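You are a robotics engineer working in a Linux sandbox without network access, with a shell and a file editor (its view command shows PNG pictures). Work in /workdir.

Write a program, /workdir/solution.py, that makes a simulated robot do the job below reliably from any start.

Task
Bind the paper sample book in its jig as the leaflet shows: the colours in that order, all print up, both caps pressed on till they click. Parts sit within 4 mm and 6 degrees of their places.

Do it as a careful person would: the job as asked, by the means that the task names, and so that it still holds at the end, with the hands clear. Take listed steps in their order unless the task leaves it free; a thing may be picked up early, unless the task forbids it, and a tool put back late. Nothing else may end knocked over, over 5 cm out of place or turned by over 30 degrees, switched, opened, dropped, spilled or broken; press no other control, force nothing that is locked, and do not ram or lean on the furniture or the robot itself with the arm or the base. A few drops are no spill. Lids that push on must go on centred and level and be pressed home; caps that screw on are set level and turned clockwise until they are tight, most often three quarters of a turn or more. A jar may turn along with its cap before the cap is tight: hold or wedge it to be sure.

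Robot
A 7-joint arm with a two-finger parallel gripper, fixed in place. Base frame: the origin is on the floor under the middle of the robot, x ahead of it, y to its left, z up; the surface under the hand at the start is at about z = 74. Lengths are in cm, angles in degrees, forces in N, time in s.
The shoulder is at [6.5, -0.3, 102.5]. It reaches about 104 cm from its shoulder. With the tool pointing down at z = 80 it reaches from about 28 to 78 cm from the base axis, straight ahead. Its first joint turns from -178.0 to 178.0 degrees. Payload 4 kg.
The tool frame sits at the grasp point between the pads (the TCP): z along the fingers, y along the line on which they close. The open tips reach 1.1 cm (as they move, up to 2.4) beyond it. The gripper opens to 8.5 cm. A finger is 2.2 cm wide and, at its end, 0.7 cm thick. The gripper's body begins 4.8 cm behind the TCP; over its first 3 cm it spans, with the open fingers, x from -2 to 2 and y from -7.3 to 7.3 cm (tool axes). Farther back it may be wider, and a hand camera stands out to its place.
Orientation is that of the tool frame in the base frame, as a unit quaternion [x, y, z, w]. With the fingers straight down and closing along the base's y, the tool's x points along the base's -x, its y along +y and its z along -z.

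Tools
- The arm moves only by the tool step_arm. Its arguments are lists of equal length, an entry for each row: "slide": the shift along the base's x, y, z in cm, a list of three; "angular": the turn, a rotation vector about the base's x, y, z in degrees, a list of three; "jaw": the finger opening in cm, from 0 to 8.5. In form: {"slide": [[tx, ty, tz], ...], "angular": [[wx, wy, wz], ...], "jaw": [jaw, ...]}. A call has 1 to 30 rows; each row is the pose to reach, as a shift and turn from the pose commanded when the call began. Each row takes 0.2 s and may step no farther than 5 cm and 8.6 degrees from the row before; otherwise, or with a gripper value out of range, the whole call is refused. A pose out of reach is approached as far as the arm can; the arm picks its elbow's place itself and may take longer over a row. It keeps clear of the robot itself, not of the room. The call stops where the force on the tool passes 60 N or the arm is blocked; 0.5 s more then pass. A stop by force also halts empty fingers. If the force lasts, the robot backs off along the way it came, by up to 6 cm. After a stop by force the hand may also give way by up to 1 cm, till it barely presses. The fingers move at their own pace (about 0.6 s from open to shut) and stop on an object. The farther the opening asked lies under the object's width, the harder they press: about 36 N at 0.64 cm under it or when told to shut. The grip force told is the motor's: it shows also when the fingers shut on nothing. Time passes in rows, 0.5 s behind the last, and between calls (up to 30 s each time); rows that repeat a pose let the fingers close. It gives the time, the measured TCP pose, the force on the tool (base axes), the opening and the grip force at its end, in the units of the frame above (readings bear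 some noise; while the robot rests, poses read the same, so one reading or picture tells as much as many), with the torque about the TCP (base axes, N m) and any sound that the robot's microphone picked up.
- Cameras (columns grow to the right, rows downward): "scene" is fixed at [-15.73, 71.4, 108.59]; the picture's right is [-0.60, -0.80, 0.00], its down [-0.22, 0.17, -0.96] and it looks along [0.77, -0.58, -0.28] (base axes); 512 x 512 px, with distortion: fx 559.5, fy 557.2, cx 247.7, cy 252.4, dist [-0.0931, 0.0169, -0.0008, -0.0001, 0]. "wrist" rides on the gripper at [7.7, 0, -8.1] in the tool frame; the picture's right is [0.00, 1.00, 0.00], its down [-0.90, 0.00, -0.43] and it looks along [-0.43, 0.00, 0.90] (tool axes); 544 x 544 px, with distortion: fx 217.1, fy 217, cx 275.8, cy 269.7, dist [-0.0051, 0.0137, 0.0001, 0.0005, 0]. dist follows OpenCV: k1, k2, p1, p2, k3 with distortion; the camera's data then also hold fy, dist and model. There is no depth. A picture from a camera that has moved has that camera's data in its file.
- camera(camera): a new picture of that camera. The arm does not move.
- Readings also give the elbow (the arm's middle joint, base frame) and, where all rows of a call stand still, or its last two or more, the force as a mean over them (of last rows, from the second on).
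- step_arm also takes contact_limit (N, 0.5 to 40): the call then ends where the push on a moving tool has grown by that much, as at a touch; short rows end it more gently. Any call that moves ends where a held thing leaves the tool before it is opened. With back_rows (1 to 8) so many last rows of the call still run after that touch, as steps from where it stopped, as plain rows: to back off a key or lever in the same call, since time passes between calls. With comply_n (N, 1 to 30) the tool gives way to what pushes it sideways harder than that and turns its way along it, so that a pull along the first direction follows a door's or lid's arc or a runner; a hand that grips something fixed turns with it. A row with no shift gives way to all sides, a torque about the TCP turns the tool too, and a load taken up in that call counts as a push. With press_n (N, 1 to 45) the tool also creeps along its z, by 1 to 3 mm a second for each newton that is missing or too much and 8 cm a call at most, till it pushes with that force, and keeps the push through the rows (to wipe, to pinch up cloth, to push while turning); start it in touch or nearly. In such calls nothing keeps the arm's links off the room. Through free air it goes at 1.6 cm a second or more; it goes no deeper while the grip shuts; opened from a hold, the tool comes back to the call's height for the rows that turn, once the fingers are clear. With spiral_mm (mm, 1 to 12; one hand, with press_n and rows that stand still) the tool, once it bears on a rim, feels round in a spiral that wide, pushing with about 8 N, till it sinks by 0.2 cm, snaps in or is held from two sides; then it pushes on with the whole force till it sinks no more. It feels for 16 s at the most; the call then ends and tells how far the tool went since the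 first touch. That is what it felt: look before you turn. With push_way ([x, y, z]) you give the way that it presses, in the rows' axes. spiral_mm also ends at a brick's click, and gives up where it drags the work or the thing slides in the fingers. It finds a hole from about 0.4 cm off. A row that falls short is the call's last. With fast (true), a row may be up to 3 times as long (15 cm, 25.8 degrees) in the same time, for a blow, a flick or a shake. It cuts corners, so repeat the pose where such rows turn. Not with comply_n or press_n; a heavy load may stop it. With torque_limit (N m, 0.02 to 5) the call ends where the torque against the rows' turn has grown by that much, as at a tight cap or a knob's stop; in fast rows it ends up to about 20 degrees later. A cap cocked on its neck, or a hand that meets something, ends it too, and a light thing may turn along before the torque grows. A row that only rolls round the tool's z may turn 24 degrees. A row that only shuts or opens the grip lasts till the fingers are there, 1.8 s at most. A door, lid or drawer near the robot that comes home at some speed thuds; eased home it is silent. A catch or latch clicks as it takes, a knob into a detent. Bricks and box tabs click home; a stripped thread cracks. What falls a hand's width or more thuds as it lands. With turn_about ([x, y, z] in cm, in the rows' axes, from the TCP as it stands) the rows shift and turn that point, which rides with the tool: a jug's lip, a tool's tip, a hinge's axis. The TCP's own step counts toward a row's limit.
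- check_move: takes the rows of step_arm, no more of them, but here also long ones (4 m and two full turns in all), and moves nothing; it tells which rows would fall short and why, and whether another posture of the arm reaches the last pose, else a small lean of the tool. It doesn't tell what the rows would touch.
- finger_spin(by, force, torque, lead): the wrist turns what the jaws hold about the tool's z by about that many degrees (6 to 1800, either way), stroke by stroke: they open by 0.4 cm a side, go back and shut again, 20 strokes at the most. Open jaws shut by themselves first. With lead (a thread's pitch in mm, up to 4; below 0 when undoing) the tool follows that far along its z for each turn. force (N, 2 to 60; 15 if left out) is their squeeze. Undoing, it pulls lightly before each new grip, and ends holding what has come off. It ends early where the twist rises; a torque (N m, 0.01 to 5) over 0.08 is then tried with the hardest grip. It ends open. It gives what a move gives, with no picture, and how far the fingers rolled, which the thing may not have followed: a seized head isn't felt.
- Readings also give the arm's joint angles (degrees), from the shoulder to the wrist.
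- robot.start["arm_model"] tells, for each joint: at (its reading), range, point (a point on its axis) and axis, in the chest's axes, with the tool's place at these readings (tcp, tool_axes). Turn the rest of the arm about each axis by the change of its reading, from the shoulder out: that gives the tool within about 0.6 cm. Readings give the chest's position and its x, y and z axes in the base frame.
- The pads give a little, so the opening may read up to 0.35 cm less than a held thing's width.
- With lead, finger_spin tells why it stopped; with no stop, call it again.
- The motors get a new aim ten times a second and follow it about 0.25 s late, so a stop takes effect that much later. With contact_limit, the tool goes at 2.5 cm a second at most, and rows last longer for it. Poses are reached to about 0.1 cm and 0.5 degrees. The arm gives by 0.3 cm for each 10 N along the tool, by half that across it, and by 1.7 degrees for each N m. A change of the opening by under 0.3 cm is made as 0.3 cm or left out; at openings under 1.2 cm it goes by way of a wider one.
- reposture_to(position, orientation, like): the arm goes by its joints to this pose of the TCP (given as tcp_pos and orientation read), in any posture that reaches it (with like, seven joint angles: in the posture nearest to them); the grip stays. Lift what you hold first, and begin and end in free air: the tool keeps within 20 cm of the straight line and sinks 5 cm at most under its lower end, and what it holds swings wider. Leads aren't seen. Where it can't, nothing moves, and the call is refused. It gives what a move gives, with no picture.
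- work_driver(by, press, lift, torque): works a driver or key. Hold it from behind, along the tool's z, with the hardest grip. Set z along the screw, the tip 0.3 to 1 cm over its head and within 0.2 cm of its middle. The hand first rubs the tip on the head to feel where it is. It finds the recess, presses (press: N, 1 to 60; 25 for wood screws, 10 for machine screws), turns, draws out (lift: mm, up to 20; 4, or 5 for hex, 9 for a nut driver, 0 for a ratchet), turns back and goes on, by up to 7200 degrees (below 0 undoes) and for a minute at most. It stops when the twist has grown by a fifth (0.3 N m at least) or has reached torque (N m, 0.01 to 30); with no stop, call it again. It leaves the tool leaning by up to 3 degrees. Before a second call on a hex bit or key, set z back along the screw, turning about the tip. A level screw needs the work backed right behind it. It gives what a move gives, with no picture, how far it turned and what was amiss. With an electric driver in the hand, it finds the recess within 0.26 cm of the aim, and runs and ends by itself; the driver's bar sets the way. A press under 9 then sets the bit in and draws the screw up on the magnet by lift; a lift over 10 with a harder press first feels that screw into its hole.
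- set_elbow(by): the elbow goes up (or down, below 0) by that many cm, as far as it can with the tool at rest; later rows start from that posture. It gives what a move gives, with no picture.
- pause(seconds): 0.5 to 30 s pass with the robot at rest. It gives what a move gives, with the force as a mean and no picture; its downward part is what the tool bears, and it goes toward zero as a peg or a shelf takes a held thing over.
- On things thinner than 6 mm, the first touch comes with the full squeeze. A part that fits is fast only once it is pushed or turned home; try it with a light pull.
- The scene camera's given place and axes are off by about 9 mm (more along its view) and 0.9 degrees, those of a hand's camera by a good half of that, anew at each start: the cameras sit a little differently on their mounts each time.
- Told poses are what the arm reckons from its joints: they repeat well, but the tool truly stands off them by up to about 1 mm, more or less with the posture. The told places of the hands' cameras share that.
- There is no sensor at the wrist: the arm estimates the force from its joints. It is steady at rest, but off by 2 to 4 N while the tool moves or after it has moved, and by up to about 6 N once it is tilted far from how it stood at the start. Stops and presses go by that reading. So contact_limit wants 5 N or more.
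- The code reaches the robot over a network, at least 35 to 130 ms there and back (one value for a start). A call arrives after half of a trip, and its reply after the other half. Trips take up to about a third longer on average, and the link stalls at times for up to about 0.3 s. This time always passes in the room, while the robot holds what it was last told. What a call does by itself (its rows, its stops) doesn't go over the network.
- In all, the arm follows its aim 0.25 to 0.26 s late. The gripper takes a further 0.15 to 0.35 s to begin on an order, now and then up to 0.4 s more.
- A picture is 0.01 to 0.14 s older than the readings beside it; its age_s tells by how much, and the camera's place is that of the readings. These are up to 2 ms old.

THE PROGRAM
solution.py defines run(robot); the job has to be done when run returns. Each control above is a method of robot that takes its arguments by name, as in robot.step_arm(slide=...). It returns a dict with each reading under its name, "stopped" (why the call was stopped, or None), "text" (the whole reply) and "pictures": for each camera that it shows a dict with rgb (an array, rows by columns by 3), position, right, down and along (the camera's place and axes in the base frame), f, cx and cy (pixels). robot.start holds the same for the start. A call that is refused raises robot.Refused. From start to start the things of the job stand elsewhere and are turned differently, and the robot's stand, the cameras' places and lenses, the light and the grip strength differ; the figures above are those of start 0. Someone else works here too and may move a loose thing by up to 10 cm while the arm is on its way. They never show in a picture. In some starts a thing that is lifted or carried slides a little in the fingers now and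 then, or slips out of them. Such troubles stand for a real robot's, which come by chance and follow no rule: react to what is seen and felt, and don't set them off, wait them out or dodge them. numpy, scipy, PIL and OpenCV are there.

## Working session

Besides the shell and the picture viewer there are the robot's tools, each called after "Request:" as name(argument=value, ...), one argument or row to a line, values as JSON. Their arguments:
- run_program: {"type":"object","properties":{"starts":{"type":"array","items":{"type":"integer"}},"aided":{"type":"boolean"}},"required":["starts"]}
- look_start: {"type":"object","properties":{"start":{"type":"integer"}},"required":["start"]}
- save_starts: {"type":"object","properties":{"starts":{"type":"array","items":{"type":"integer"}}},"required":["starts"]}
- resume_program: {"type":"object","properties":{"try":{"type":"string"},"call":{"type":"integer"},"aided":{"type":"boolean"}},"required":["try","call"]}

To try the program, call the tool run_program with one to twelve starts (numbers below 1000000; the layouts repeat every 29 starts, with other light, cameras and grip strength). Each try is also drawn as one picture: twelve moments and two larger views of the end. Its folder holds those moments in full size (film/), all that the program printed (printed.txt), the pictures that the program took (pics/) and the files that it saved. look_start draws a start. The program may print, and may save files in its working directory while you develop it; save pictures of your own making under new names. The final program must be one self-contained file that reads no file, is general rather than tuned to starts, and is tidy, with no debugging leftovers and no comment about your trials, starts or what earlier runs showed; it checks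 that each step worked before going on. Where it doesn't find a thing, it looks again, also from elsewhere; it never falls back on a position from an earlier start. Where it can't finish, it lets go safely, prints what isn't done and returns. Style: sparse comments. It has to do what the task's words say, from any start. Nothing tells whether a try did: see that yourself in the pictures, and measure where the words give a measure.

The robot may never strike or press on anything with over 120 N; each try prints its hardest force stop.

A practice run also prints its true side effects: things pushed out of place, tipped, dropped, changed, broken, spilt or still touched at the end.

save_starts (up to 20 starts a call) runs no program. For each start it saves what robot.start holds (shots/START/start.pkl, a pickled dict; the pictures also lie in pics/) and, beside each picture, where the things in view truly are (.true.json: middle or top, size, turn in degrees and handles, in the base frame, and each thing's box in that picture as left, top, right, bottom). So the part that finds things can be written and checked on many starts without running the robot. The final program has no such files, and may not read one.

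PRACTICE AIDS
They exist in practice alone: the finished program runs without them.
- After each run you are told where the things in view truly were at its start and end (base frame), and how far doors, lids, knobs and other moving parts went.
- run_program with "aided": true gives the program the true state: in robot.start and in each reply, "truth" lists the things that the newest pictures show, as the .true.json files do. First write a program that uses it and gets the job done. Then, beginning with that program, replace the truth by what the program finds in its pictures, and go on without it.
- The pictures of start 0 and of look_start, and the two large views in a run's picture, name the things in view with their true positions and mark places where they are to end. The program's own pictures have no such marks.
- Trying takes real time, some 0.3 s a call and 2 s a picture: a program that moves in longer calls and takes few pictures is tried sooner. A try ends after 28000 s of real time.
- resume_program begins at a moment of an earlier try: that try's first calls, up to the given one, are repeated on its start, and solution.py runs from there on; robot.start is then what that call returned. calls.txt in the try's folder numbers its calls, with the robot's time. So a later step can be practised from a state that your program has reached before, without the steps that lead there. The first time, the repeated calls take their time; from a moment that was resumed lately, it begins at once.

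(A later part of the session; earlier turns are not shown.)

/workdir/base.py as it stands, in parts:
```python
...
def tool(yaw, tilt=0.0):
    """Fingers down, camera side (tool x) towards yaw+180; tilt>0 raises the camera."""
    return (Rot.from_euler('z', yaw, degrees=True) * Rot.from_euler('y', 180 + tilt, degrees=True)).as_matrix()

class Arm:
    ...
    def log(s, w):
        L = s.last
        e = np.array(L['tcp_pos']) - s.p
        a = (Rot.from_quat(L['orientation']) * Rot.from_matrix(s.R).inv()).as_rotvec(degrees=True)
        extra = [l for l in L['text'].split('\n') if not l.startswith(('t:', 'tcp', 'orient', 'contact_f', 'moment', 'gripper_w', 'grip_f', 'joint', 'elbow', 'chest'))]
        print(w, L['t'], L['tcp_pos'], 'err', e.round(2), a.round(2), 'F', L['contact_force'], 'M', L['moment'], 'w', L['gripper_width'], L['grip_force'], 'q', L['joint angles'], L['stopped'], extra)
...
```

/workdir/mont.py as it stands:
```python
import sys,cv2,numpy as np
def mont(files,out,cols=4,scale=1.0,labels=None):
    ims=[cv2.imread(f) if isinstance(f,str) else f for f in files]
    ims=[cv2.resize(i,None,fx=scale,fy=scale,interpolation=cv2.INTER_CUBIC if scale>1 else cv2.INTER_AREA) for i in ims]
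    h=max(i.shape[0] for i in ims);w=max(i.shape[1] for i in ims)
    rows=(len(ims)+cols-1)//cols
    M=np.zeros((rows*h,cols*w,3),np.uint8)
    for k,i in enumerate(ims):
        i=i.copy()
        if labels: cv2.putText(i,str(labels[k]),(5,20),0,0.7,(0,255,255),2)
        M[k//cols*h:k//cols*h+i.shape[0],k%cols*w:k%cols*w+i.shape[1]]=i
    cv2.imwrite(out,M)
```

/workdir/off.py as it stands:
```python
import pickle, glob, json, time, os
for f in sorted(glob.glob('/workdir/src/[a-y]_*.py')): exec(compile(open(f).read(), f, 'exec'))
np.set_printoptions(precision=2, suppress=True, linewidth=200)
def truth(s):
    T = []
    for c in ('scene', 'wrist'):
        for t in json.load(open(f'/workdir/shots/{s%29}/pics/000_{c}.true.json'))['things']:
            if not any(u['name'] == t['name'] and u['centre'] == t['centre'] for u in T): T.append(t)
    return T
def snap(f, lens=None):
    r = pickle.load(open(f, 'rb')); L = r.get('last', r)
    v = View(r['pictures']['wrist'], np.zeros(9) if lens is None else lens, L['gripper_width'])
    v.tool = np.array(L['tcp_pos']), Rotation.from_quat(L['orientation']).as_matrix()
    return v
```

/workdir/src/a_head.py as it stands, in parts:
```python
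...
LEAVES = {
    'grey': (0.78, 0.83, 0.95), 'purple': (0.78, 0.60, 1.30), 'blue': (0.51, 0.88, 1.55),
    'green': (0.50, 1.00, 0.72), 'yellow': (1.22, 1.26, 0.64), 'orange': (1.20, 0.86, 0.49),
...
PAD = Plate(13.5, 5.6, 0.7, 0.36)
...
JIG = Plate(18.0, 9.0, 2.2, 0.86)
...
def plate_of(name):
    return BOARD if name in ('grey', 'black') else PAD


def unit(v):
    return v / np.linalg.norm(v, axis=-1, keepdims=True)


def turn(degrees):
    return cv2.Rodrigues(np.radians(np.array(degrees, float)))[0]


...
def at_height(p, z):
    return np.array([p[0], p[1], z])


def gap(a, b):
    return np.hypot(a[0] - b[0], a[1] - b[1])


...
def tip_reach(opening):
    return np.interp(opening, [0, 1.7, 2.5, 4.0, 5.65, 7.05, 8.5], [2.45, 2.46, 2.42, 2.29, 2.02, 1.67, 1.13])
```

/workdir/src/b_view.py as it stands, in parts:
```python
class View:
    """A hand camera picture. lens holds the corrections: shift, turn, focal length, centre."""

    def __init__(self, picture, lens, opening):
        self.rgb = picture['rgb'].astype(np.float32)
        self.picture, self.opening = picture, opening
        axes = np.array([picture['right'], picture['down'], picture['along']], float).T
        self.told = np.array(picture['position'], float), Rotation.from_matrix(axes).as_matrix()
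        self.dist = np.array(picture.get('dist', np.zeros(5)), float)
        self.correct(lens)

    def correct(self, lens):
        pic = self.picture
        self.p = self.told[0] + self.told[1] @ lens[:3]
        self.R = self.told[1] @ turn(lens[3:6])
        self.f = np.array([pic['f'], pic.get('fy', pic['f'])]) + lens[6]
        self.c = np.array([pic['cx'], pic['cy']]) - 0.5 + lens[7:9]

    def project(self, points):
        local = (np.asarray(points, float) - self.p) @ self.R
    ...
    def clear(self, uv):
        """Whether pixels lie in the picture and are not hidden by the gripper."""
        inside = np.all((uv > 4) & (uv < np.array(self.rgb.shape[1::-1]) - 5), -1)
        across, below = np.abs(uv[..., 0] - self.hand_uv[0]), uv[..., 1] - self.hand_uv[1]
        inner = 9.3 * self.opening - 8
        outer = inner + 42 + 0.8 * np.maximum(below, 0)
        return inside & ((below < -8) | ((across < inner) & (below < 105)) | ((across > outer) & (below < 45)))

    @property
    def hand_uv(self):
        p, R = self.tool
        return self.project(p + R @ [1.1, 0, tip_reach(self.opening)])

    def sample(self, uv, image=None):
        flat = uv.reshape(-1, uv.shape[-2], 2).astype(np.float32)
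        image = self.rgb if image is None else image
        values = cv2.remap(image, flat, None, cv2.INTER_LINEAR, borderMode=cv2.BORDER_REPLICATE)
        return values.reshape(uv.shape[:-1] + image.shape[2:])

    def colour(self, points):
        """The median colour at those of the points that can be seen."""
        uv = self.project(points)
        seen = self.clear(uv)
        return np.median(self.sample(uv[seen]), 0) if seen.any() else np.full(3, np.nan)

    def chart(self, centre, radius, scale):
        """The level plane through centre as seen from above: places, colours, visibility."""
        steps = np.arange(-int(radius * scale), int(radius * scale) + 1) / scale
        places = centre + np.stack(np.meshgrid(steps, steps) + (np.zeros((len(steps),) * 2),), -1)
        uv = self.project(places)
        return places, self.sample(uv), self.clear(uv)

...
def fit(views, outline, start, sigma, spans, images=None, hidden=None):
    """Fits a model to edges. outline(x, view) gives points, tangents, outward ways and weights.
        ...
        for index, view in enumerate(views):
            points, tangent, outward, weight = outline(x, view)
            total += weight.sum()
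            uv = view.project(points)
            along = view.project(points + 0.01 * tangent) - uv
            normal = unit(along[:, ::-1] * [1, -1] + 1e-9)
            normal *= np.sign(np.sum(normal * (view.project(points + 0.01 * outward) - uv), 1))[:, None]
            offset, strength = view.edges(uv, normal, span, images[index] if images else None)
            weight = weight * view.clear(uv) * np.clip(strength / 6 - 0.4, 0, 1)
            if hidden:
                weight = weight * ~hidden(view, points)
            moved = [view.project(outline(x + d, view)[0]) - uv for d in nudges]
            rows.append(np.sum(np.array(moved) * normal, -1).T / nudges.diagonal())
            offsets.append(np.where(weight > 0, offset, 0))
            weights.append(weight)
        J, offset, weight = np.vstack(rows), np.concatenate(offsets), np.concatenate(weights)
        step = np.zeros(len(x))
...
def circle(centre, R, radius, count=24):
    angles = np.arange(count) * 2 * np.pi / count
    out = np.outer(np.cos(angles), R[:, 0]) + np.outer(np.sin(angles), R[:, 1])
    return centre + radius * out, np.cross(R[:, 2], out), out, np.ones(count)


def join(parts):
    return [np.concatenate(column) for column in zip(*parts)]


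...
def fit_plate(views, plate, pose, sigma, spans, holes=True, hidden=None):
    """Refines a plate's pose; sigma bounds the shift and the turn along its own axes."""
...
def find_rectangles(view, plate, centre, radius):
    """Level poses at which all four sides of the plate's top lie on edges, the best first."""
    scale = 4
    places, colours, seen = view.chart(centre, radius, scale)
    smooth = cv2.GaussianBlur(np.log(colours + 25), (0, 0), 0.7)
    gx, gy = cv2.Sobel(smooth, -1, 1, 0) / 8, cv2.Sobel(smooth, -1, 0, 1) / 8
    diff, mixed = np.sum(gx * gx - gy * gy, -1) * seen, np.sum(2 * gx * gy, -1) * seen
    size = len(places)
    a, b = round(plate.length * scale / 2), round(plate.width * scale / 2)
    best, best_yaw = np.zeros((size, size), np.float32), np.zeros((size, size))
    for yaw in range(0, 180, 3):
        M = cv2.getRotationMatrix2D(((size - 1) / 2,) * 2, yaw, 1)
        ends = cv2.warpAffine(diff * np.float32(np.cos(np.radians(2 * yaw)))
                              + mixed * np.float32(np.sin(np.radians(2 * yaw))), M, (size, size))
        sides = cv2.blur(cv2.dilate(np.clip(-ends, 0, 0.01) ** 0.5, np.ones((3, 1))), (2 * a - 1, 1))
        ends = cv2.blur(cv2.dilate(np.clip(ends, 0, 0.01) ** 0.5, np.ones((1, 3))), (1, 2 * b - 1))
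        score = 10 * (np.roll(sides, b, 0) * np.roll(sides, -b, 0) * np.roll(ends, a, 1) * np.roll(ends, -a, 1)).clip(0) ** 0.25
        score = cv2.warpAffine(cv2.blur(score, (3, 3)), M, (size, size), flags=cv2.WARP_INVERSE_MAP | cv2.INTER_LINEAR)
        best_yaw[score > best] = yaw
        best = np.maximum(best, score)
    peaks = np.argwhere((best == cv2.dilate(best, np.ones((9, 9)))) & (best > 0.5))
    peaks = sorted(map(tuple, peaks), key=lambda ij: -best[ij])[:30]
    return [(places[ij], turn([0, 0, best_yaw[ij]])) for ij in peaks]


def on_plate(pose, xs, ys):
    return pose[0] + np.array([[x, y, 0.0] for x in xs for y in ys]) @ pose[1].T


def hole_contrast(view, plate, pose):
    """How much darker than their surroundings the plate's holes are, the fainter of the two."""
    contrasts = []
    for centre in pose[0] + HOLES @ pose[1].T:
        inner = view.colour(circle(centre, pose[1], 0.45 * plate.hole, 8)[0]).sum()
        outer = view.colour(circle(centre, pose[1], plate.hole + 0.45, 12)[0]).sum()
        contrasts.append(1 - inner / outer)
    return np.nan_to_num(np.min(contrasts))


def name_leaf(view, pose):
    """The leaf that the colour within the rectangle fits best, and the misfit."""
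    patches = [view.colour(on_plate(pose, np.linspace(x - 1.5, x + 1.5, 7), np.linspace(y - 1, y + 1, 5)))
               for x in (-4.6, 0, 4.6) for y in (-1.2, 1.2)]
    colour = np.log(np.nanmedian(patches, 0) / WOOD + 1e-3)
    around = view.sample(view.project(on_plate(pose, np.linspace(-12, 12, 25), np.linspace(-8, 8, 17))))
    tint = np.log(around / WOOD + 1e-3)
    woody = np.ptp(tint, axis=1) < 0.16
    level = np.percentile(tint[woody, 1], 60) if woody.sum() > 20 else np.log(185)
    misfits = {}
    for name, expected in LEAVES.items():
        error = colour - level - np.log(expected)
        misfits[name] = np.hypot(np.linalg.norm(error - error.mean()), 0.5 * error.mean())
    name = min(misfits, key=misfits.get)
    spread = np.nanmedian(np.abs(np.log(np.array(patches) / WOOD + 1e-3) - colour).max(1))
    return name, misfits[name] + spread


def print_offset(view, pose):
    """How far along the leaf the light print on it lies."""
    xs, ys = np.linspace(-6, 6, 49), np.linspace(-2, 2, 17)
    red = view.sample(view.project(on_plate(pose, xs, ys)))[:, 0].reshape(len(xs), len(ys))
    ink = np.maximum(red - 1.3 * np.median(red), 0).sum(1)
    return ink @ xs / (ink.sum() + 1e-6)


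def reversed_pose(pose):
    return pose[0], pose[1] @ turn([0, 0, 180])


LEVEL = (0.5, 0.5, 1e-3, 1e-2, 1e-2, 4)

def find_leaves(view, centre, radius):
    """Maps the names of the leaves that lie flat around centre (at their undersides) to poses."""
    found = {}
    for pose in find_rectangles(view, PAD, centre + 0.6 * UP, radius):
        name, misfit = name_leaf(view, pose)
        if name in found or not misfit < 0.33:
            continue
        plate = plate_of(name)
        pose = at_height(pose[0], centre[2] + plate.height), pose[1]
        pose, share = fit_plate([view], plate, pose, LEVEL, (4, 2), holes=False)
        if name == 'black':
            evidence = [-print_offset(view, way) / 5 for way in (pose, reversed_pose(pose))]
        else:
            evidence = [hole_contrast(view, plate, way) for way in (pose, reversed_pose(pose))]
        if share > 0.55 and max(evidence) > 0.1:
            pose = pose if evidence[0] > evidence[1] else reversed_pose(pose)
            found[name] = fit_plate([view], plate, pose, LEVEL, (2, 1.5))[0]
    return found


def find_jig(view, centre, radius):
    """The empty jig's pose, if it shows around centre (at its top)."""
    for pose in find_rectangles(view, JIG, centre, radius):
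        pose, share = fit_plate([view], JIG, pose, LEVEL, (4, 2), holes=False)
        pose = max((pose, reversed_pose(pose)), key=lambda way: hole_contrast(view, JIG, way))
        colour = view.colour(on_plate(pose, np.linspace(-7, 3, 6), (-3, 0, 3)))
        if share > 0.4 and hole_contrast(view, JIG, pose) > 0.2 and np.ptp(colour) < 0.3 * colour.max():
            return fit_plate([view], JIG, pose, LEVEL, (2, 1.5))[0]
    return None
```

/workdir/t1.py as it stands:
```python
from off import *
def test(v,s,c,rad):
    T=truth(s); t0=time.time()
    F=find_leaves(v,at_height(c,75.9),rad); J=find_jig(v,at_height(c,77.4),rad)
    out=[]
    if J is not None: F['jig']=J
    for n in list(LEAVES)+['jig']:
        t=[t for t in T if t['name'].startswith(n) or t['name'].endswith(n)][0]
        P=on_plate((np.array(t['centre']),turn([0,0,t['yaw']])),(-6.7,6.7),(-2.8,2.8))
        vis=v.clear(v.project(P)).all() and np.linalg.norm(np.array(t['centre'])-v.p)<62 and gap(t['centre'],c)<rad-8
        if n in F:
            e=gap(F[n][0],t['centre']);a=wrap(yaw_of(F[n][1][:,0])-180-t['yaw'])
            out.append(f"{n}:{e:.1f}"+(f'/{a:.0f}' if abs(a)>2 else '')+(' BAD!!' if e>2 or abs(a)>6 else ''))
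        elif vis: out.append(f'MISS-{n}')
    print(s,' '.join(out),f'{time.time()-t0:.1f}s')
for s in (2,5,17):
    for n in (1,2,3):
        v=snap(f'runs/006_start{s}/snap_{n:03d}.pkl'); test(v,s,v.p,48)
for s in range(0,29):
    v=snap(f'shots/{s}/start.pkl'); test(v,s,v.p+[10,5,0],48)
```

```bash
cd /workdir; cat > t2.py <<'E'
from off import *
from mont import mont
ims=[]
for s,n in ((1,'grey'),(4,'grey'),(16,'grey'),(21,'grey'),(24,'grey'),(17,'orange'),(20,'white'),(27,'red'),(28,'red'),(19,'jig')):
    v=snap(f'shots/{s}/start.pkl'); t=[t for t in truth(s) if n in t['name']][0]
    c=np.array(t['centre']); pl=JIG if n=='jig' else PAD
    im=v.chart(at_height(c,t['foot_top_z'][1]),14,10); I=im[1].astype(np.uint8)[:,:,::-1].copy(); I[~im[2]]//=2
    for pose in find_rectangles(v,pl,at_height(c,77.4 if n=='jig' else 76.5),24)[:30]:
        if gap(pose[0],c)<(3.5 if n!='jig' else 30):
            p2,sh=fit_plate([v],pl if n=='jig' else plate_of(n),(at_height(pose[0],t['foot_top_z'][1]),pose[1]),LEVEL,(4,2),holes=False)
            print(s,n,pose[0]-c,name_leaf(v,pose),round(sh,2),[round(hole_contrast(v,pl,w),2) for w in (p2,reversed_pose(p2))], v.colour(on_plate(pose,(-3,0,3),(-1,1))))
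            P=on_plate(p2,(-pl.length/2,pl.length/2),(-pl.width/2,pl.width/2))[[0,1,3,2]]
            cv2.polylines(I,[((P[:,:2]-c[:2])*10+140).astype(np.int32)],True,(255,0,255),1)
    ims.append(I)
mont(ims,'v/a.png',5)
E
python3 t2.py
```

```text
1 grey [0.5 0.  0.5] ('grey', np.float64(0.0810232256642736)) 0.69 [np.float32(0.02), np.float32(-0.02)] [144.9  137.97 122.74]
1 grey [2.5 0.5 0.5] ('grey', np.float64(0.1345554217562558)) 0.28 [np.float32(-0.0), np.float32(-0.01)] [145.73 136.01 120.74]
4 grey [ 0.5  -1.25  0.5 ] ('grey', np.float64(0.10676802296936991)) 0.74 [np.float32(0.61), np.float32(-0.01)] [142.95 144.92 149.11]
4 grey [ 2.75 -1.25  0.5 ] ('grey', np.float64(0.10731798442962803)) 0.37 [np.float32(-0.14), np.float32(-0.22)] [143.79 145.62 149.89]
16 grey [-0.25 -0.5   0.5 ] ('grey', np.float64(0.029023547949257048)) 0.64 [np.float32(0.28), np.float32(0.0)] [145.86 139.58 130.51]
16 grey [-0.25  3.    0.5 ] ('grey', np.float64(0.1186743358372168)) 0.32 [np.float32(-0.05), np.float32(-0.07)] [140.57 134.28 125.12]
21 grey [-0.25 -0.5   0.5 ] ('grey', np.float64(0.03322240325061811)) 0.92 [np.float32(0.69), np.float32(-0.0)] [146.23 142.74 137.91]
21 grey [ 2.  -0.5  0.5] ('grey', np.float64(0.032821116885873206)) 0.34 [np.float32(-0.04), np.float32(-0.3)] [147.75 143.36 137.69]
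24 grey [ 0.5  -1.25  0.5 ] ('grey', np.float64(0.04830572814776573)) 0.73 [np.float32(0.46), np.float32(-0.0)] [161.6  159.18 153.02]
17 orange [0.  0.  0.3] ('yellow', np.float64(0.2749831786094806)) 1.01 [np.float32(0.43), np.float32(0.02)] [254.82 196.27 110.7 ]
20 white [-0.25  0.    0.3 ] ('white', np.float64(0.06469716392342988)) 0.7 [np.float32(0.48), np.float32(0.0)] [253.17 244.56 234.37]
20 white [3.  0.  0.3] ('white', np.float64(0.3623581228033825)) 0.36 [np.float32(0.09), np.float32(-0.16)] [221.3  210.69 197.7 ]
20 white [2.  2.5 0.3] ('white', np.float64(0.3920797668134158)) 0.53 [np.float32(-0.01), np.float32(-0.0)] [215.89 201.39 180.39]
27 red [ 1.25 -2.5   0.3 ] ('red', np.float64(0.07022152195558778)) 0.59 [np.float32(-0.01), np.float32(0.21)] [195.83  66.49  60.73]
27 red [3.   0.25 0.3 ] ('red', np.float64(0.699010486469198)) 0.37 [np.float32(-0.7), np.float32(-0.0)] [171.78  69.26  60.41]
27 red [1.  0.5 0.3] ('red', np.float64(0.2112090111192112)) 0.27 [np.float32(-0.09), np.float32(0.45)] [192.41  71.63  63.5 ]
28 red [ 1.5  -1.25  0.3 ] ('red', np.float64(0.070670380972292)) 0.56 [np.float32(-0.01), np.float32(0.25)] [233.74  82.29  77.68]
19 jig [-10.25 -14.     1.1 ] ('black', np.float64(0.20566861009535053)) 0.18 [np.float32(0.04), np.float32(0.01)] [73.29 77.54 81.17]
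19 jig [-11.5  21.    1.1] ('red', np.float64(0.24294149912026444)) 0.21 [np.float32(-0.24), np.float32(-0.07)] [201.41  69.88  61.51]
```

View /workdir/v/a.png

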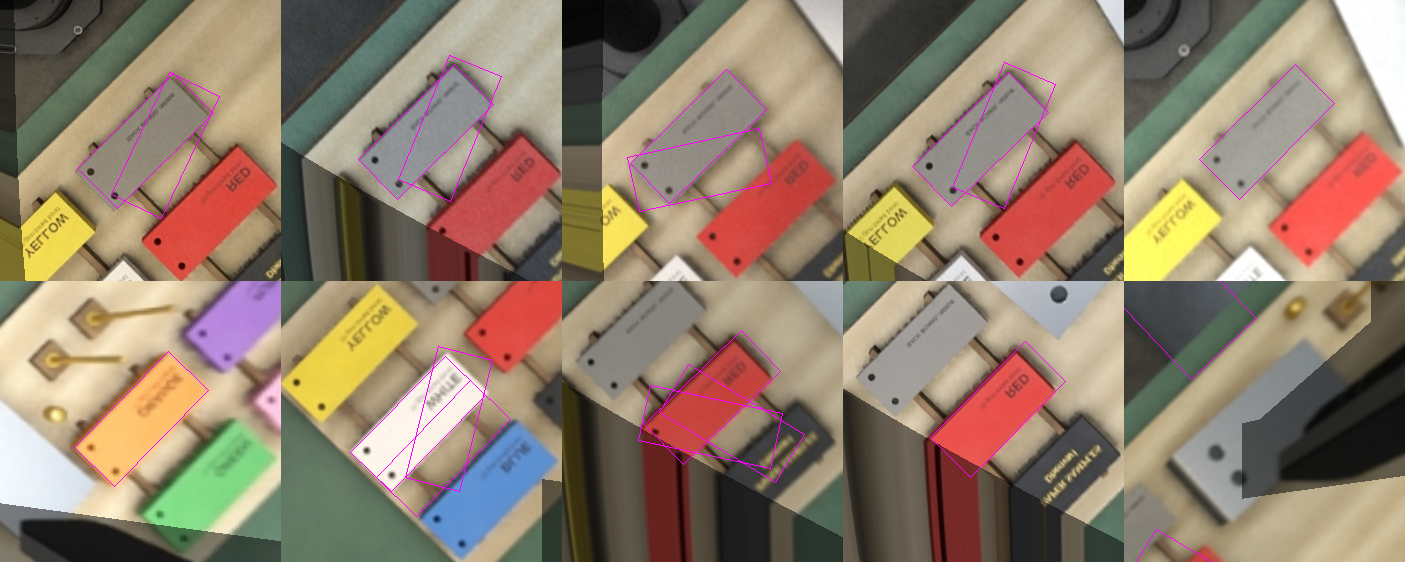

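```bash
cd /workdir; python3 - <<'E'
import re
s=open('src/b_view.py').read()
a=s.index('def hole_contrast'); b=s.index('def print_offset')
s=s[:a]+'''def hole_contrast(view, plate, pose):
    """How much darker than their surroundings the plate's holes are, the fainter of the two."""
    centres = pose[0] + HOLES @ pose[1].T
    if not view.clear(view.project(centres)).all():
        return 0.0
    shifts = on_plate((np.zeros(3), pose[1]), np.linspace(-0.4, 0.4, 5), np.linspace(-0.3, 0.3, 5))
    centres = (centres[:, None] + shifts).reshape(-1, 1, 3)
    ring = circle(np.zeros(3), pose[1], 1.0, 10)[0]
    inner = view.sample(view.project(centres + 0.45 * plate.hole * ring)).sum(-1).mean(1)
    outer = np.percentile(view.sample(view.project(centres + (plate.hole + 0.4) * ring)).sum(-1), 20, axis=1)
    return (1 - inner / (outer + 1)).reshape(2, -1).min(0).max()


def name_leaf(view, pose):
    """The leaf that the colour within the rectangle fits best, and the misfit."""
    patches = np.log(1 + np.array([view.colour(on_plate(pose, np.linspace(x - 1.5, x + 1.5, 7), (y - 1, y, y + 1)))
                                   for x in (-4.6, 0, 4.6) for y in (-1.2, 1.2)]))
    if np.isnan(patches).any():
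        return None, np.inf
    colour = np.median(patches, 0)
    around = view.sample(view.project(on_plate(pose, np.linspace(-12, 12, 25), np.linspace(-8, 8, 17))))
    tint = np.log(around / WOOD + 1e-3)
    woody = np.ptp(tint, axis=1) < 0.16
    level = np.percentile(tint[woody, 2], 60) if woody.sum() > 20 else np.log(185)
    gains = np.linspace(-0.7, 0.5, 25)
    misfits = {}
    for name, ratio in LEAVES.items():
        expected = np.minimum(np.log(WOOD * ratio) + level + gains[:, None], np.log(255))
        misfits[name] = np.hypot(np.linalg.norm(colour - expected, axis=1), 0.5 * gains).min()
    name = min(misfits, key=misfits.get)
    return name, misfits[name] + np.median(np.abs(patches - colour).max(1))


'''+s[b:]
s=s.replace("key=lambda ij: -best[ij])[:30]","key=lambda ij: -best[ij])[:100]")
s=s.replace("if name in found or not misfit < 0.33:\n            continue","if name in found or misfit > 0.33 or not in_sight(view, PAD, pose):\n            continue")
s=s.replace("LEVEL = (0.5","""def in_sight(view, plate, pose):
    rim = on_plate(pose, np.linspace(-0.55, 0.55, 5) * plate.length, (-plate.width / 2, plate.width / 2))
    return view.clear(view.project(rim)).all()


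LEVEL = (0.5""")
s=s.replace("if share > 0.55 and max(evidence) > 0.1:","if share > 0.55 and max(evidence) > 0.12:")
a=s.index('def find_jig')
s=s[:a]+'''def find_jig(view, centre, radius):
    """The empty jig's pose, if it shows around centre (at its top)."""
    for pose in find_rectangles(view, JIG, centre, radius):
        colour = view.colour(on_plate(pose, np.linspace(-7, 3, 6), (-3, 0, 3)))
        if not (in_sight(view, JIG, pose) and np.ptp(colour) < 0.25 * colour.max() and colour.max() > 90):
            continue
        pose, share = fit_plate([view], JIG, pose, LEVEL, (4, 2), holes=False)
        pose = max((pose, reversed_pose(pose)), key=lambda way: hole_contrast(view, JIG, way))
        if share > 0.4 and hole_contrast(view, JIG, pose) > 0.2:
            return fit_plate([view], JIG, pose, LEVEL, (2, 1.5))[0]
    return None

'''
open('src/b_view.py','w').write(s)
E
python3 t1.py | grep -E "MISS|BAD|^(2|5|17) "; cat > t3.py <<'E'
from off import *
rows={}
for s in (2,5,17):
    for n in range(1,15):
        v=snap(f'runs/006_start{s}/snap_{n:03d}.pkl')
        for name,pose in find_leaves(v,at_height(v.p,75.9),40).items():
            c=v.colour(on_plate(pose,np.linspace(-5,5,9),(-2,-1,0,1,2)))
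            around = v.sample(v.project(on_plate(pose, np.linspace(-12, 12, 25), np.linspace(-8, 8, 17))))
            tint = np.log(around / WOOD + 1e-3);woody = np.ptp(tint, axis=1) < 0.16
            rows.setdefault(name,[]).append(np.r_[c/WOOD/np.exp(np.percentile(tint[woody, 2], 60)),name_leaf(v,pose)[1]])
for k,r in rows.items(): print(k,len(r),np.median(r,0),np.max(r,0)[3])
E
python3 t3.py
```

```text
2 blue:0.1 yellow:0.3 red:0.3 white:0.2 black:0.3 jig:0.6 0.4s
2 blue:0.5 green:0.1 orange:0.2 red:0.4 white:0.6 black:0.3 jig:0.1 0.4s
2 purple:0.2 green:0.3 orange:0.3 pink:0.2 MISS-jig 0.4s
5 grey:0.4 blue:0.3 yellow:0.5 MISS-orange red:0.3 white:0.4 black:0.2 jig:0.5 0.4s
5 purple:0.5 green:0.1 orange:0.3 red:0.8 pink:0.5 black:0.7 jig:0.3 0.5s
5 purple:0.3 green:0.7 orange:0.6 pink:0.4 0.4s
17 blue:0.4 yellow:0.4 red:0.5 white:0.4 black:0.7 0.5s
17 MISS-grey blue:0.2 green:0.7 orange:0.7 red:0.2 white:0.0 black:0.4 MISS-jig 0.6s
17 purple:0.8 green:0.6 orange:0.5 jig:0.1 0.4s
2 grey:0.3 green:1.3 yellow:0.4 red:0.6 white:0.6 0.4s
3 grey:0.8 blue:1.0 yellow:1.0 red:0.7 white:1.0 MISS-black jig:0.6 0.4s
5 grey:0.4 blue:0.8 green:0.8 yellow:0.5 red:0.5 white:0.6 black:0.7 jig:0.9 0.5s
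9 grey:0.2 MISS-blue yellow:0.2 red:0.4 white:0.4 MISS-jig 0.5s
10 grey:1.1 yellow:1.1 red:1.2 MISS-white 0.4s
11 purple:0.4 MISS-orange jig:0.2 0.4s
12 grey:0.2 yellow:0.3 red:0.3 white:0.5 black:0.5 MISS-jig 0.4s
14 yellow:0.3 red:0.8 MISS-white black:1.0 0.4s
16 MISS-grey blue:1.0 red:0.5 black:0.5 jig:0.8 0.5s
17 grey:0.4 purple:0.3 orange:0.3 red:0.4 black:0.5 0.4s
19 grey:0.7 blue:0.7 yellow:0.6 red:0.6 white:0.7 black:0.7 jig:15.2/-179 BAD!! 0.4s
21 grey:0.4 purple:0.4 orange:0.2 red:0.4 pink:0.4 black:0.5 MISS-jig 0.4s
23 grey:0.7 blue:0.7 yellow:0.6 red:0.6 white:0.7 black:0.6 MISS-jig 0.5s
24 MISS-grey blue:1.0 green:1.0 yellow:0.9 red:1.0 white:0.9 black:1.0 jig:0.8 0.5s
25 grey:1.2 green:0.8 red:1.2 black:1.3 jig:31.9/16 BAD!! 0.5s
27 purple:0.9 MISS-orange pink:0.9 jig:1.1 0.4s
28 MISS-grey purple:0.1 pink:0.2 jig:0.4 0.4s
white 18 [1.42 1.56 1.84 0.08] 0.14490452370318535
black 23 [0.39 0.42 0.49 0.11] 0.1479666180772417
blue 20 [0.55 0.91 1.56 0.08] 0.10686284647753816
yellow 10 [1.33 1.4  0.68 0.15] 0.2833703668401535
red 21 [1.21 0.46 0.49 0.09] 0.1555900491141784
green 6 [0.55 1.04 0.72 0.11] 0.12239713151299916
orange 7 [1.29 0.92 0.51 0.1 ] 0.21792941748901923
pink 4 [1.34 0.98 1.32 0.1 ] 0.12564765029882463
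purple 4 [0.86 0.66 1.31 0.11] 0.11553995592611366
grey 12 [0.85 0.88 0.97 0.06] 0.09958645252708168
```

```bash
cd /workdir; python3 - <<'E'
s=open('src/a_head.py').read()
a=s.index("    'grey': (0.78");b=s.index("WOOD =")
s=s[:a]+"""    'grey': (0.85, 0.88, 0.97), 'purple': (0.86, 0.66, 1.31), 'blue': (0.55, 0.91, 1.56),
    'green': (0.55, 1.04, 0.72), 'yellow': (1.33, 1.38, 0.67), 'orange': (1.29, 0.92, 0.51),
    'red': (1.21, 0.46, 0.49), 'pink': (1.34, 0.98, 1.32), 'white': (1.42, 1.56, 1.84),
    'black': (0.39, 0.42, 0.49)}
"""+s[b:]
open('src/a_head.py','w').write(s)
E
cat > t2.py <<'E'
from off import *
from mont import mont
ims=[]
for s,n in ((16,'grey'),(24,'grey'),(28,'grey'),(9,'jig'),(12,'jig'),(21,'jig'),(23,'jig'),(19,'jig'),(25,'jig'),(3,'black')):
    v=snap(f'shots/{s}/start.pkl'); t=[t for t in truth(s) if n in t['name']][0]
    c=np.array(t['centre']); pl=JIG if n=='jig' else PAD
    if s in (19,25): c=find_jig(v,at_height(v.p+[10,5,0],77.4),48)[0]
    im=v.chart(at_height(c,t['foot_top_z'][1]),14,10); I=im[1].astype(np.uint8)[:,:,::-1].copy(); I[~im[2]]//=2
    for k,pose in enumerate(find_rectangles(v,pl,at_height(v.p+[10,5,0],77.4 if n=='jig' else 76.5),48)):
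        if gap(pose[0],c)<2:
            p2,sh=fit_plate([v],pl if n=='jig' else plate_of(n),(at_height(pose[0],t['foot_top_z'][1]),pose[1]),LEVEL,(4,2),holes=False)
            print(s,n,k,in_sight(v,pl,pose),name_leaf(v,pose),round(sh,2),np.array([hole_contrast(v,pl,w) for w in (p2,reversed_pose(p2))]), v.colour(on_plate(pose,(-3,0,3),(-1,1))))
            P=on_plate(p2,(-pl.length/2,pl.length/2),(-pl.width/2,pl.width/2))[[0,1,3,2]]
            cv2.polylines(I,[((P[:,:2]-c[:2])*10+140).astype(np.int32)],True,(255,0,255),1)
    ims.append(I)
mont(ims,'v/a.png',5,0.8)
E
python3 t2.py
```

```text
16 grey 3 True ('grey', np.float64(0.0773485371947825)) 0.45 [0.51 0.01] [144.73 138.83 130.29]
24 grey 40 True ('grey', np.float64(0.09554617003345613)) 0.5 [ 0.17 -0.  ] [162.37 159.98 152.93]
28 grey 3 False ('grey', np.float64(0.08989922459595202)) 0.67 [0.51 0.  ] [160.89 156.53 152.32]
9 jig 0 False ('grey', np.float64(0.23783954135352603)) 0.95 [ 0.51 -0.01] [133.12 141.64 151.1 ]
12 jig 14 False ('grey', np.float64(0.1852886820181467)) 0.78 [ 0.56 -0.  ] [188.58 191.32 199.49]
21 jig 0 False ('white', np.float64(0.155030397487891)) 1.05 [-0.   0.6] [210.03 216.77 223.88]
23 jig 10 False (None, inf) 0.92 [ 0.   -0.01] [143.67 144.64 150.64]
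19 jig 10 True ('grey', np.float64(0.1004113270217472)) 0.41 [0.   0.26] [134.98 128.53 113.23]
25 jig 28 True ('grey', np.float64(0.2043325195482827)) 0.43 [0.2  0.21] [152.27 130.85 107.62]
3 black 4 False ('black', np.float64(0.1457153110808113)) 0.85 [ 0.2  -0.01] [142.51 128.51  89.04]
```

View /workdir/v/a.png

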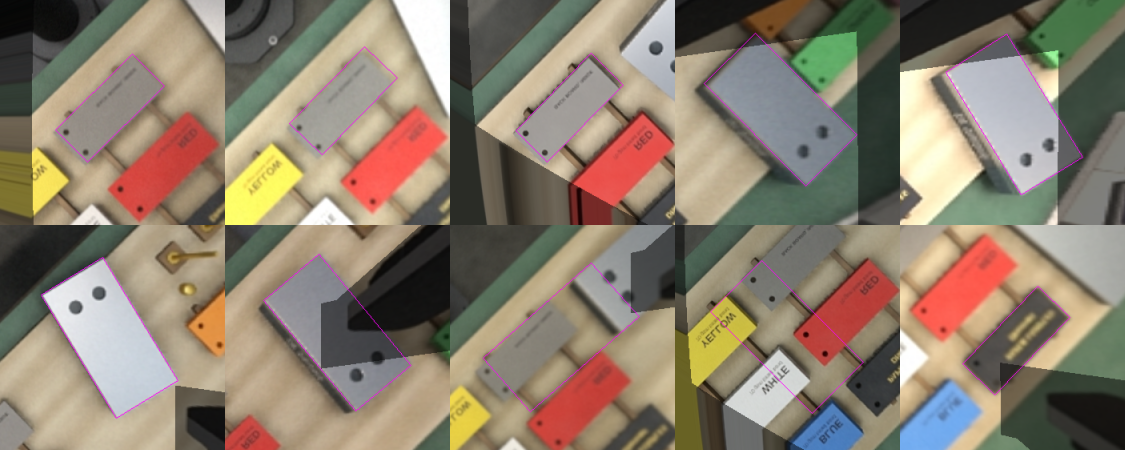

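```bash
cd /workdir; python3 - <<'E'
s=open('src/b_view.py').read()
s=s.replace("np.clip(strength / 6 - 0.4, 0, 1)","np.clip(strength / 4 - 0.5, 0, 1)")
s=s.replace("if share > 0.55 and max(evidence) > 0.12:","if share > 0.45 and max(evidence) > 0.12:")
s=s.replace("""        colour = view.colour(on_plate(pose, np.linspace(-7, 3, 6), (-3, 0, 3)))
        if not (in_sight(view, JIG, pose) and np.ptp(colour) < 0.25 * colour.max() and colour.max() > 90):
            continue""","""        top = view.sample(view.project(on_plate(pose, np.linspace(-7.5, 3.5, 8), np.linspace(-3, 3, 5))))
        steely = (np.ptp(top, axis=1) < 0.25 * top.max(1)) & (top[:, 2] > 0.88 * top[:, 0]) & (top.max(1) > 70)
        if steely.mean() < 0.85 or not in_sight(view, JIG, pose):
            continue""")
s=s.replace("if share > 0.4 and hole_contrast(view, JIG, pose) > 0.2:","if share > 0.45 and hole_contrast(view, JIG, pose) > 0.25:")
s=s.replace('''    def __init__(self, picture, lens, opening):
        self.rgb = picture['rgb'].astype(np.float32)
        self.picture, self.opening = picture, opening
''','''    def __init__(self, picture, lens, tool, opening):
        self.rgb = picture['rgb'].astype(np.float32)
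        self.brass = 600 * (self.rgb[..., :2].min(-1) - self.rgb[..., 2]) / (self.rgb.sum(-1) + 30)
        self.picture, self.tool, self.opening = picture, tool, opening
''')
s=s.replace('''    @property
    def hand_uv(self):
        p, R = self.tool
        return self.project(p + R @ [1.1, 0, tip_reach(self.opening)])

''','')
s=s.replace('''- 0.5 + lens[7:9]
''','''- 0.5 + lens[7:9]
        self.hand_uv = self.project(self.tool[0] + self.tool[1] @ [1.1, 0, tip_reach(self.opening)])
''')
s=s.replace("def chart(self, centre, radius, scale):","def chart(self, centre, radius, scale, image=None):").replace("return places, self.sample(uv), self.clear(uv)","return places, self.sample(uv, image), self.clear(uv)")
open('src/b_view.py','w').write(s)
s=open('off.py').read()
a=s.index("    v = View(")
s=s[:a]+"    return View(r['pictures']['wrist'], np.zeros(9) if lens is None else lens, (np.array(L['tcp_pos']), Rotation.from_quat(L['orientation']).as_matrix()), L['gripper_width'])\n"
open('off.py','w').write(s)
E
cat > src/c_brass.py <<'E'

def frame_along(axis):
    side = unit(np.cross(axis, [1.0, 0, 0] if abs(axis[0]) < 0.7 else [0, 1.0, 0]))
    return np.column_stack([side, np.cross(axis, side), axis])


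def flanks(base, axis, radius, spots, view):
    """The two outlines of a cylinder's side, at the given distances along its axis."""
    sight = view.p - base
    sight -= axis * (sight @ axis)
    reach = np.linalg.norm(sight) + 1e-9
    lean = min(radius / reach, 1.0)
    parts = []
    for sign in (-1, 1):
        out = (lean * sight + sign * np.sqrt(1 - lean ** 2) * np.cross(axis, sight)) / reach
        parts.append((base + np.outer(spots, axis) + radius * out, np.tile(axis, (len(spots), 1)),
                      np.tile(out, (len(spots), 1)), np.full(len(spots), float(lean < 0.5))))
    return join(parts)


def rim(centre, R, facing, radius, view, count=24):
    """The part of a cylinder's rim that stands against the background; facing is +1 or -1 along z."""
    points, tangent, out, _ = circle(centre, R, radius, count)
    sight, end = unit(view.p - points), facing * R[:, 2]
    side, face = np.sum(sight * out, 1), sight @ end
    outward = out * np.abs(face)[:, None] + end * np.abs(side)[:, None]
    return points, tangent, outward, 1.0 * (side * face < 0.02)


def cap_outline(pose, view):
    """A cap's pose has its origin at the middle and z towards the closed end."""
    p, R = pose
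    half = CAP_HEIGHT / 2
    return join([rim(p + half * R[:, 2], R, 1, CAP_RADIUS, view, 32), rim(p - half * R[:, 2], R, -1, CAP_RADIUS, view, 32),
                 flanks(p, R[:, 2], CAP_RADIUS, np.linspace(-0.4, 0.4, 5), view)])


def post_outline(pose, view, sunk=False):
    """A post's pose has its origin under the head and z along the shaft."""
    p, R = pose
    axis = R[:, 2]
    shoulder = p + HEAD_HEIGHT * axis
    head = circle(shoulder, R, HEAD_RADIUS) if sunk else rim(shoulder, R, 1, HEAD_RADIUS, view)
    toward = unit(np.cross(axis, np.cross(view.p - p, axis)))
    behind_shaft = (head[2] @ toward < 0) & (np.abs((head[0] - p) @ np.cross(axis, toward)) < POST_RADIUS + 0.15)
    parts = [head[:3] + (head[3] * ~behind_shaft,)]
    if not sunk:
        parts.append(rim(p, R, -1, HEAD_RADIUS, view))
    spots = np.linspace(HEAD_HEIGHT + 0.3, POST_LENGTH - 0.5, 24)
    shaft = flanks(p, axis, POST_RADIUS, spots, view)
    ray = shaft[0] - view.p
    beyond = view.p + ray * ((shoulder - view.p) @ axis / (ray @ axis + 1e-9))[:, None]
    shaft[3] *= np.linalg.norm(beyond - shoulder, axis=1) > HEAD_RADIUS + 0.1
    return join(parts + [shaft])


def fit_brass(views, outline, pose, sigma, spans, hidden=None):
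    """Refines a turned part's pose; sigma bounds its shift and its turn along the base axes."""
    def moved(x):
        return pose[0] + x[:3], turn(x[3:]) @ pose[1]

    x, share = fit(views, lambda x, view: outline(moved(x), view), np.zeros(6), sigma, spans,
                   [view.brass for view in views], hidden)
    return moved(x), share


def brass_spots(views, centre, radius, heights):
    """Places where all views that see them show a small brass thing, with scores, the best first."""
    scale, spots = 5, []
    disc = cv2.getStructuringElement(cv2.MORPH_ELLIPSE, (17, 17))
    for z in heights:
        total, least, count = 0, np.inf, 0
        for view in views:
            places, brass, seen = view.chart(at_height(centre, z), radius, scale, view.brass)
            brass = cv2.GaussianBlur(brass, (0, 0), 0.8)
            blob = cv2.GaussianBlur(cv2.morphologyEx(brass, cv2.MORPH_TOPHAT, disc), (0, 0), 2.2)
            seen &= np.linalg.norm((places - view.p)[..., :2], axis=-1) < 1.2 * (view.p[2] - z)
            seen = cv2.erode(seen.astype(np.uint8), np.ones((5, 5))) > 0
            total, count = total + blob * seen, count + seen
            least = np.minimum(least, np.where(seen, blob, np.inf))
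        score = np.where(count > 0, 0.7 * least + 0.3 * total / np.maximum(count, 1), 0).astype(np.float32)
        for ij in map(tuple, np.argwhere((score == cv2.dilate(score, disc)) & (score > 18))):
            spots.append((score[ij], places[ij]))
    kept = []
    for score, place in sorted(spots, key=lambda spot: -spot[0]):
        if all(gap(place, other) > 1.5 for _, other in kept):
            kept.append((score, place))
    return kept


def has_shaft(views, place):
    """Whether a thin brass rod rises from the place."""
    line = place + np.outer(np.linspace(2.5, 6.5, 9), UP)
    ridges = []
    for view in views:
        if gap(view.p, place) < 4 or not view.clear(view.project(line)).all():
            continue
        side = unit(np.cross(UP, view.p - place))
        band = view.sample(view.project(line[:, None] + np.outer(np.linspace(-1.2, 1.2, 25), side)), view.brass)
        ridges.append(np.median(band[:, 7:18].max(1) - np.maximum(band[:, :3].mean(1), band[:, -3:].mean(1))))
    return bool(ridges) and np.median(ridges) > 15

E
cat > t4.py <<'E'
from off import *
lens=np.array([-0.238,-0.635,-0.272,-0.25,-0.51,-0.59,-.59,-.25,-.32])
V={n:snap(f'runs/005_start3/snap_{n:03d}.pkl',lens) for n in range(1,16)}
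for c in ([62.3,7.1,75.8],[66.5,2.9,75.8]):
    vs=[V[n] for n in (10,11,12,13,14,15)]
    x,sh=fit(vs,lambda x,v:circle(x[:3],np.eye(3),x[3]),c+[.8],[.5,.5,.5,.1],(4,3,2,1.5),[v.brass for v in vs]);print('head',x,sh)
    x,sh=fit(vs,lambda x,v:flanks(np.r_[x[:2],75.2],unit(np.r_[x[2:4],1]),x[4],np.linspace(3.5,7,20),v),c[:2]+[0,0,.3],[.5,.5,.02,.02,.1],(4,3,2,1.5),[v.brass for v in vs]);print('shaft',x.round(3).tolist(),sh)
    for n in (10,11,12,14):
        p,sh=fit_brass([V[n]],lambda p,v:post_outline(p,v,True),(at_height(c,75.2),np.eye(3)),(.5,.5,.02,.3,.3,.01),(4,2,1.5)); print(n,p[0],sh)
vs=[V[13]]
x,sh=fit(vs,lambda x,v:circle(np.r_[x[:2],82.8],np.eye(3),x[2]),[62.26,7.05,.2],[.5,.5,.1],(3,2,1.5));print('tip',x.round(3).tolist(),sh)
vs=[V[n] for n in (10,11,12,13,14,15)]
p,sh=fit_brass(vs,cap_outline,(np.array([54.1,14.8,75.8]),np.eye(3)),(.5,.5,.3,3,3,.01),(4,2,1.5)); print('cap',p[0],p[1][:,2],sh)
for v in vs:
    p,sh=fit_brass([v],cap_outline,(np.array([54.1,14.8,75.8]),np.eye(3)),(.5,.5,.02,.1,.1,.01),(4,2,1.5)); print('cap',p[0],sh)
for s in (2,5,17):
    vs=[snap(f'runs/006_start{s}/snap_{n:03d}.pkl') for n in (1,2,3)]
    t0=time.time();sp=brass_spots(vs,np.array([58,22,0]),50,(74.7,75.8))
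    print(s,[t['centre'] for t in truth(s) if 'brass' in t['name']],time.time()-t0)
    for sc,p in sp[:9]: print('   ',round(sc),p,has_shaft(vs,p))
E
python3 t1.py | grep -E "BAD|MISS-grey"; python3 t4.py
```

```text
5 grey:46.8/75 BAD!! blue:0.3 yellow:0.5 MISS-orange red:0.3 white:0.4 black:0.2 jig:0.5 0.4s
17 MISS-grey blue:0.2 green:0.7 orange:0.7 red:0.2 white:0.0 black:0.4 MISS-jig 0.5s
4 grey:1.5 purple:0.9 black:54.1/-64 BAD!! 0.4s
10 grey:1.1 yellow:1.1 red:1.2 MISS-white black:48.8/-134 BAD!! 0.3s
11 purple:0.4 MISS-orange black:52.2/45 BAD!! jig:0.2 0.4s
13 purple:0.3 pink:0.3 black:14.0/81 BAD!! jig:0.7 0.4s
28 MISS-grey purple:0.1 pink:0.2 jig:0.4 0.4s
head [62.25  7.05 75.76  0.9 ] 0.8970490901006593
shaft [62.253, 7.049, -0.002, -0.005, 0.252] 0.76
10 [62.41  7.19 75.2 ] 0.7551020408163265
11 [62.34  7.16 75.2 ] 0.5636363636363636
12 [62.36  7.1  75.2 ] 0.6
14 [62.24  7.27 75.2 ] 0.65
head [66.48  2.79 75.77  0.9 ] 0.7430555555555556
shaft [66.521, 2.812, -0.007, 0.003, 0.274] 0.775
10 [66.54  2.95 75.2 ] 0.6666666666666666
11 [66.48  2.91 75.2 ] 0.603448275862069
12 [66.5   2.92 75.2 ] 0.543859649122807
14 [66.46  3.   75.2 ] 0.5645161290322581
tip [62.264, 7.053, 0.203] 1.0
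cap [54.03 14.71 75.82] [0.05 0.03 1.  ] 0.5907335907335908
cap [53.93 14.72 75.8 ] 0.6976744186046512
cap [53.99 14.68 75.8 ] 0.5581395348837209
cap [53.99 14.71 75.8 ] 0.5238095238095238
cap [54.05 14.71 75.8 ] 0.47619047619047616
cap [53.97 14.67 75.8 ] 0.6976744186046512
cap [54.03 14.67 75.8 ] 0.5714285714285714
2 [[65.8, 3.6, 79.0], [70.1, -0.6, 79.0], [60.1, 1.4, 75.8]] 0.22356796264648438
    82 [ 81.  -18.4  74.7] False
    70 [89.4 45.  74.7] False
    68 [87.2 44.6 74.7] False
    63 [66.   3.6 75.8] True
    59 [70.2 -0.6 75.8] True
    50 [60.4  1.4 74.7] True
    45 [57.6 40.6 75.8] False
    44 [55.  43.8 74.7] False
    38 [48.8 47.8 75.8] False
5 [[55.2, 14.2, 79.0], [59.5, 10.0, 79.0], [61.5, -2.7, 74.8], [34.3, 23.8, 74.6]] 0.17948341369628906
    90 [35.4 23.8 75.8] False
    63 [61.8 -2.8 74.7] False
    55 [59.8 10.  75.8] True
    51 [55.6 14.2 74.7] True
    43 [43.8 54.8 74.7] False
    43 [46.6 51.4 75.8] False
    41 [72.6 50.2 75.8] False
    40 [30.2 72.  74.7] False
    36 [38.4 59.  74.7] False
17 [[69.4, 0.1, 79.0], [73.6, -4.2, 79.0], [85.4, -9.3, 75.8], [69.5, 5.6, 75.8]] 0.16160988807678223
    66 [91.4 38.6 74.7] False
    64 [89.2 38.2 74.7] False
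    59 [73.  -4.2 75.8] True
    58 [69.2  0.  75.8] True
    56 [84.8 -9.4 75.8] False
    42 [58.2 39.6 74.7] False
    41 [98.4  4.2 75.8] False
    41 [100.    4.   74.7] False
    40 [69.2  5.4 75.8] False
```

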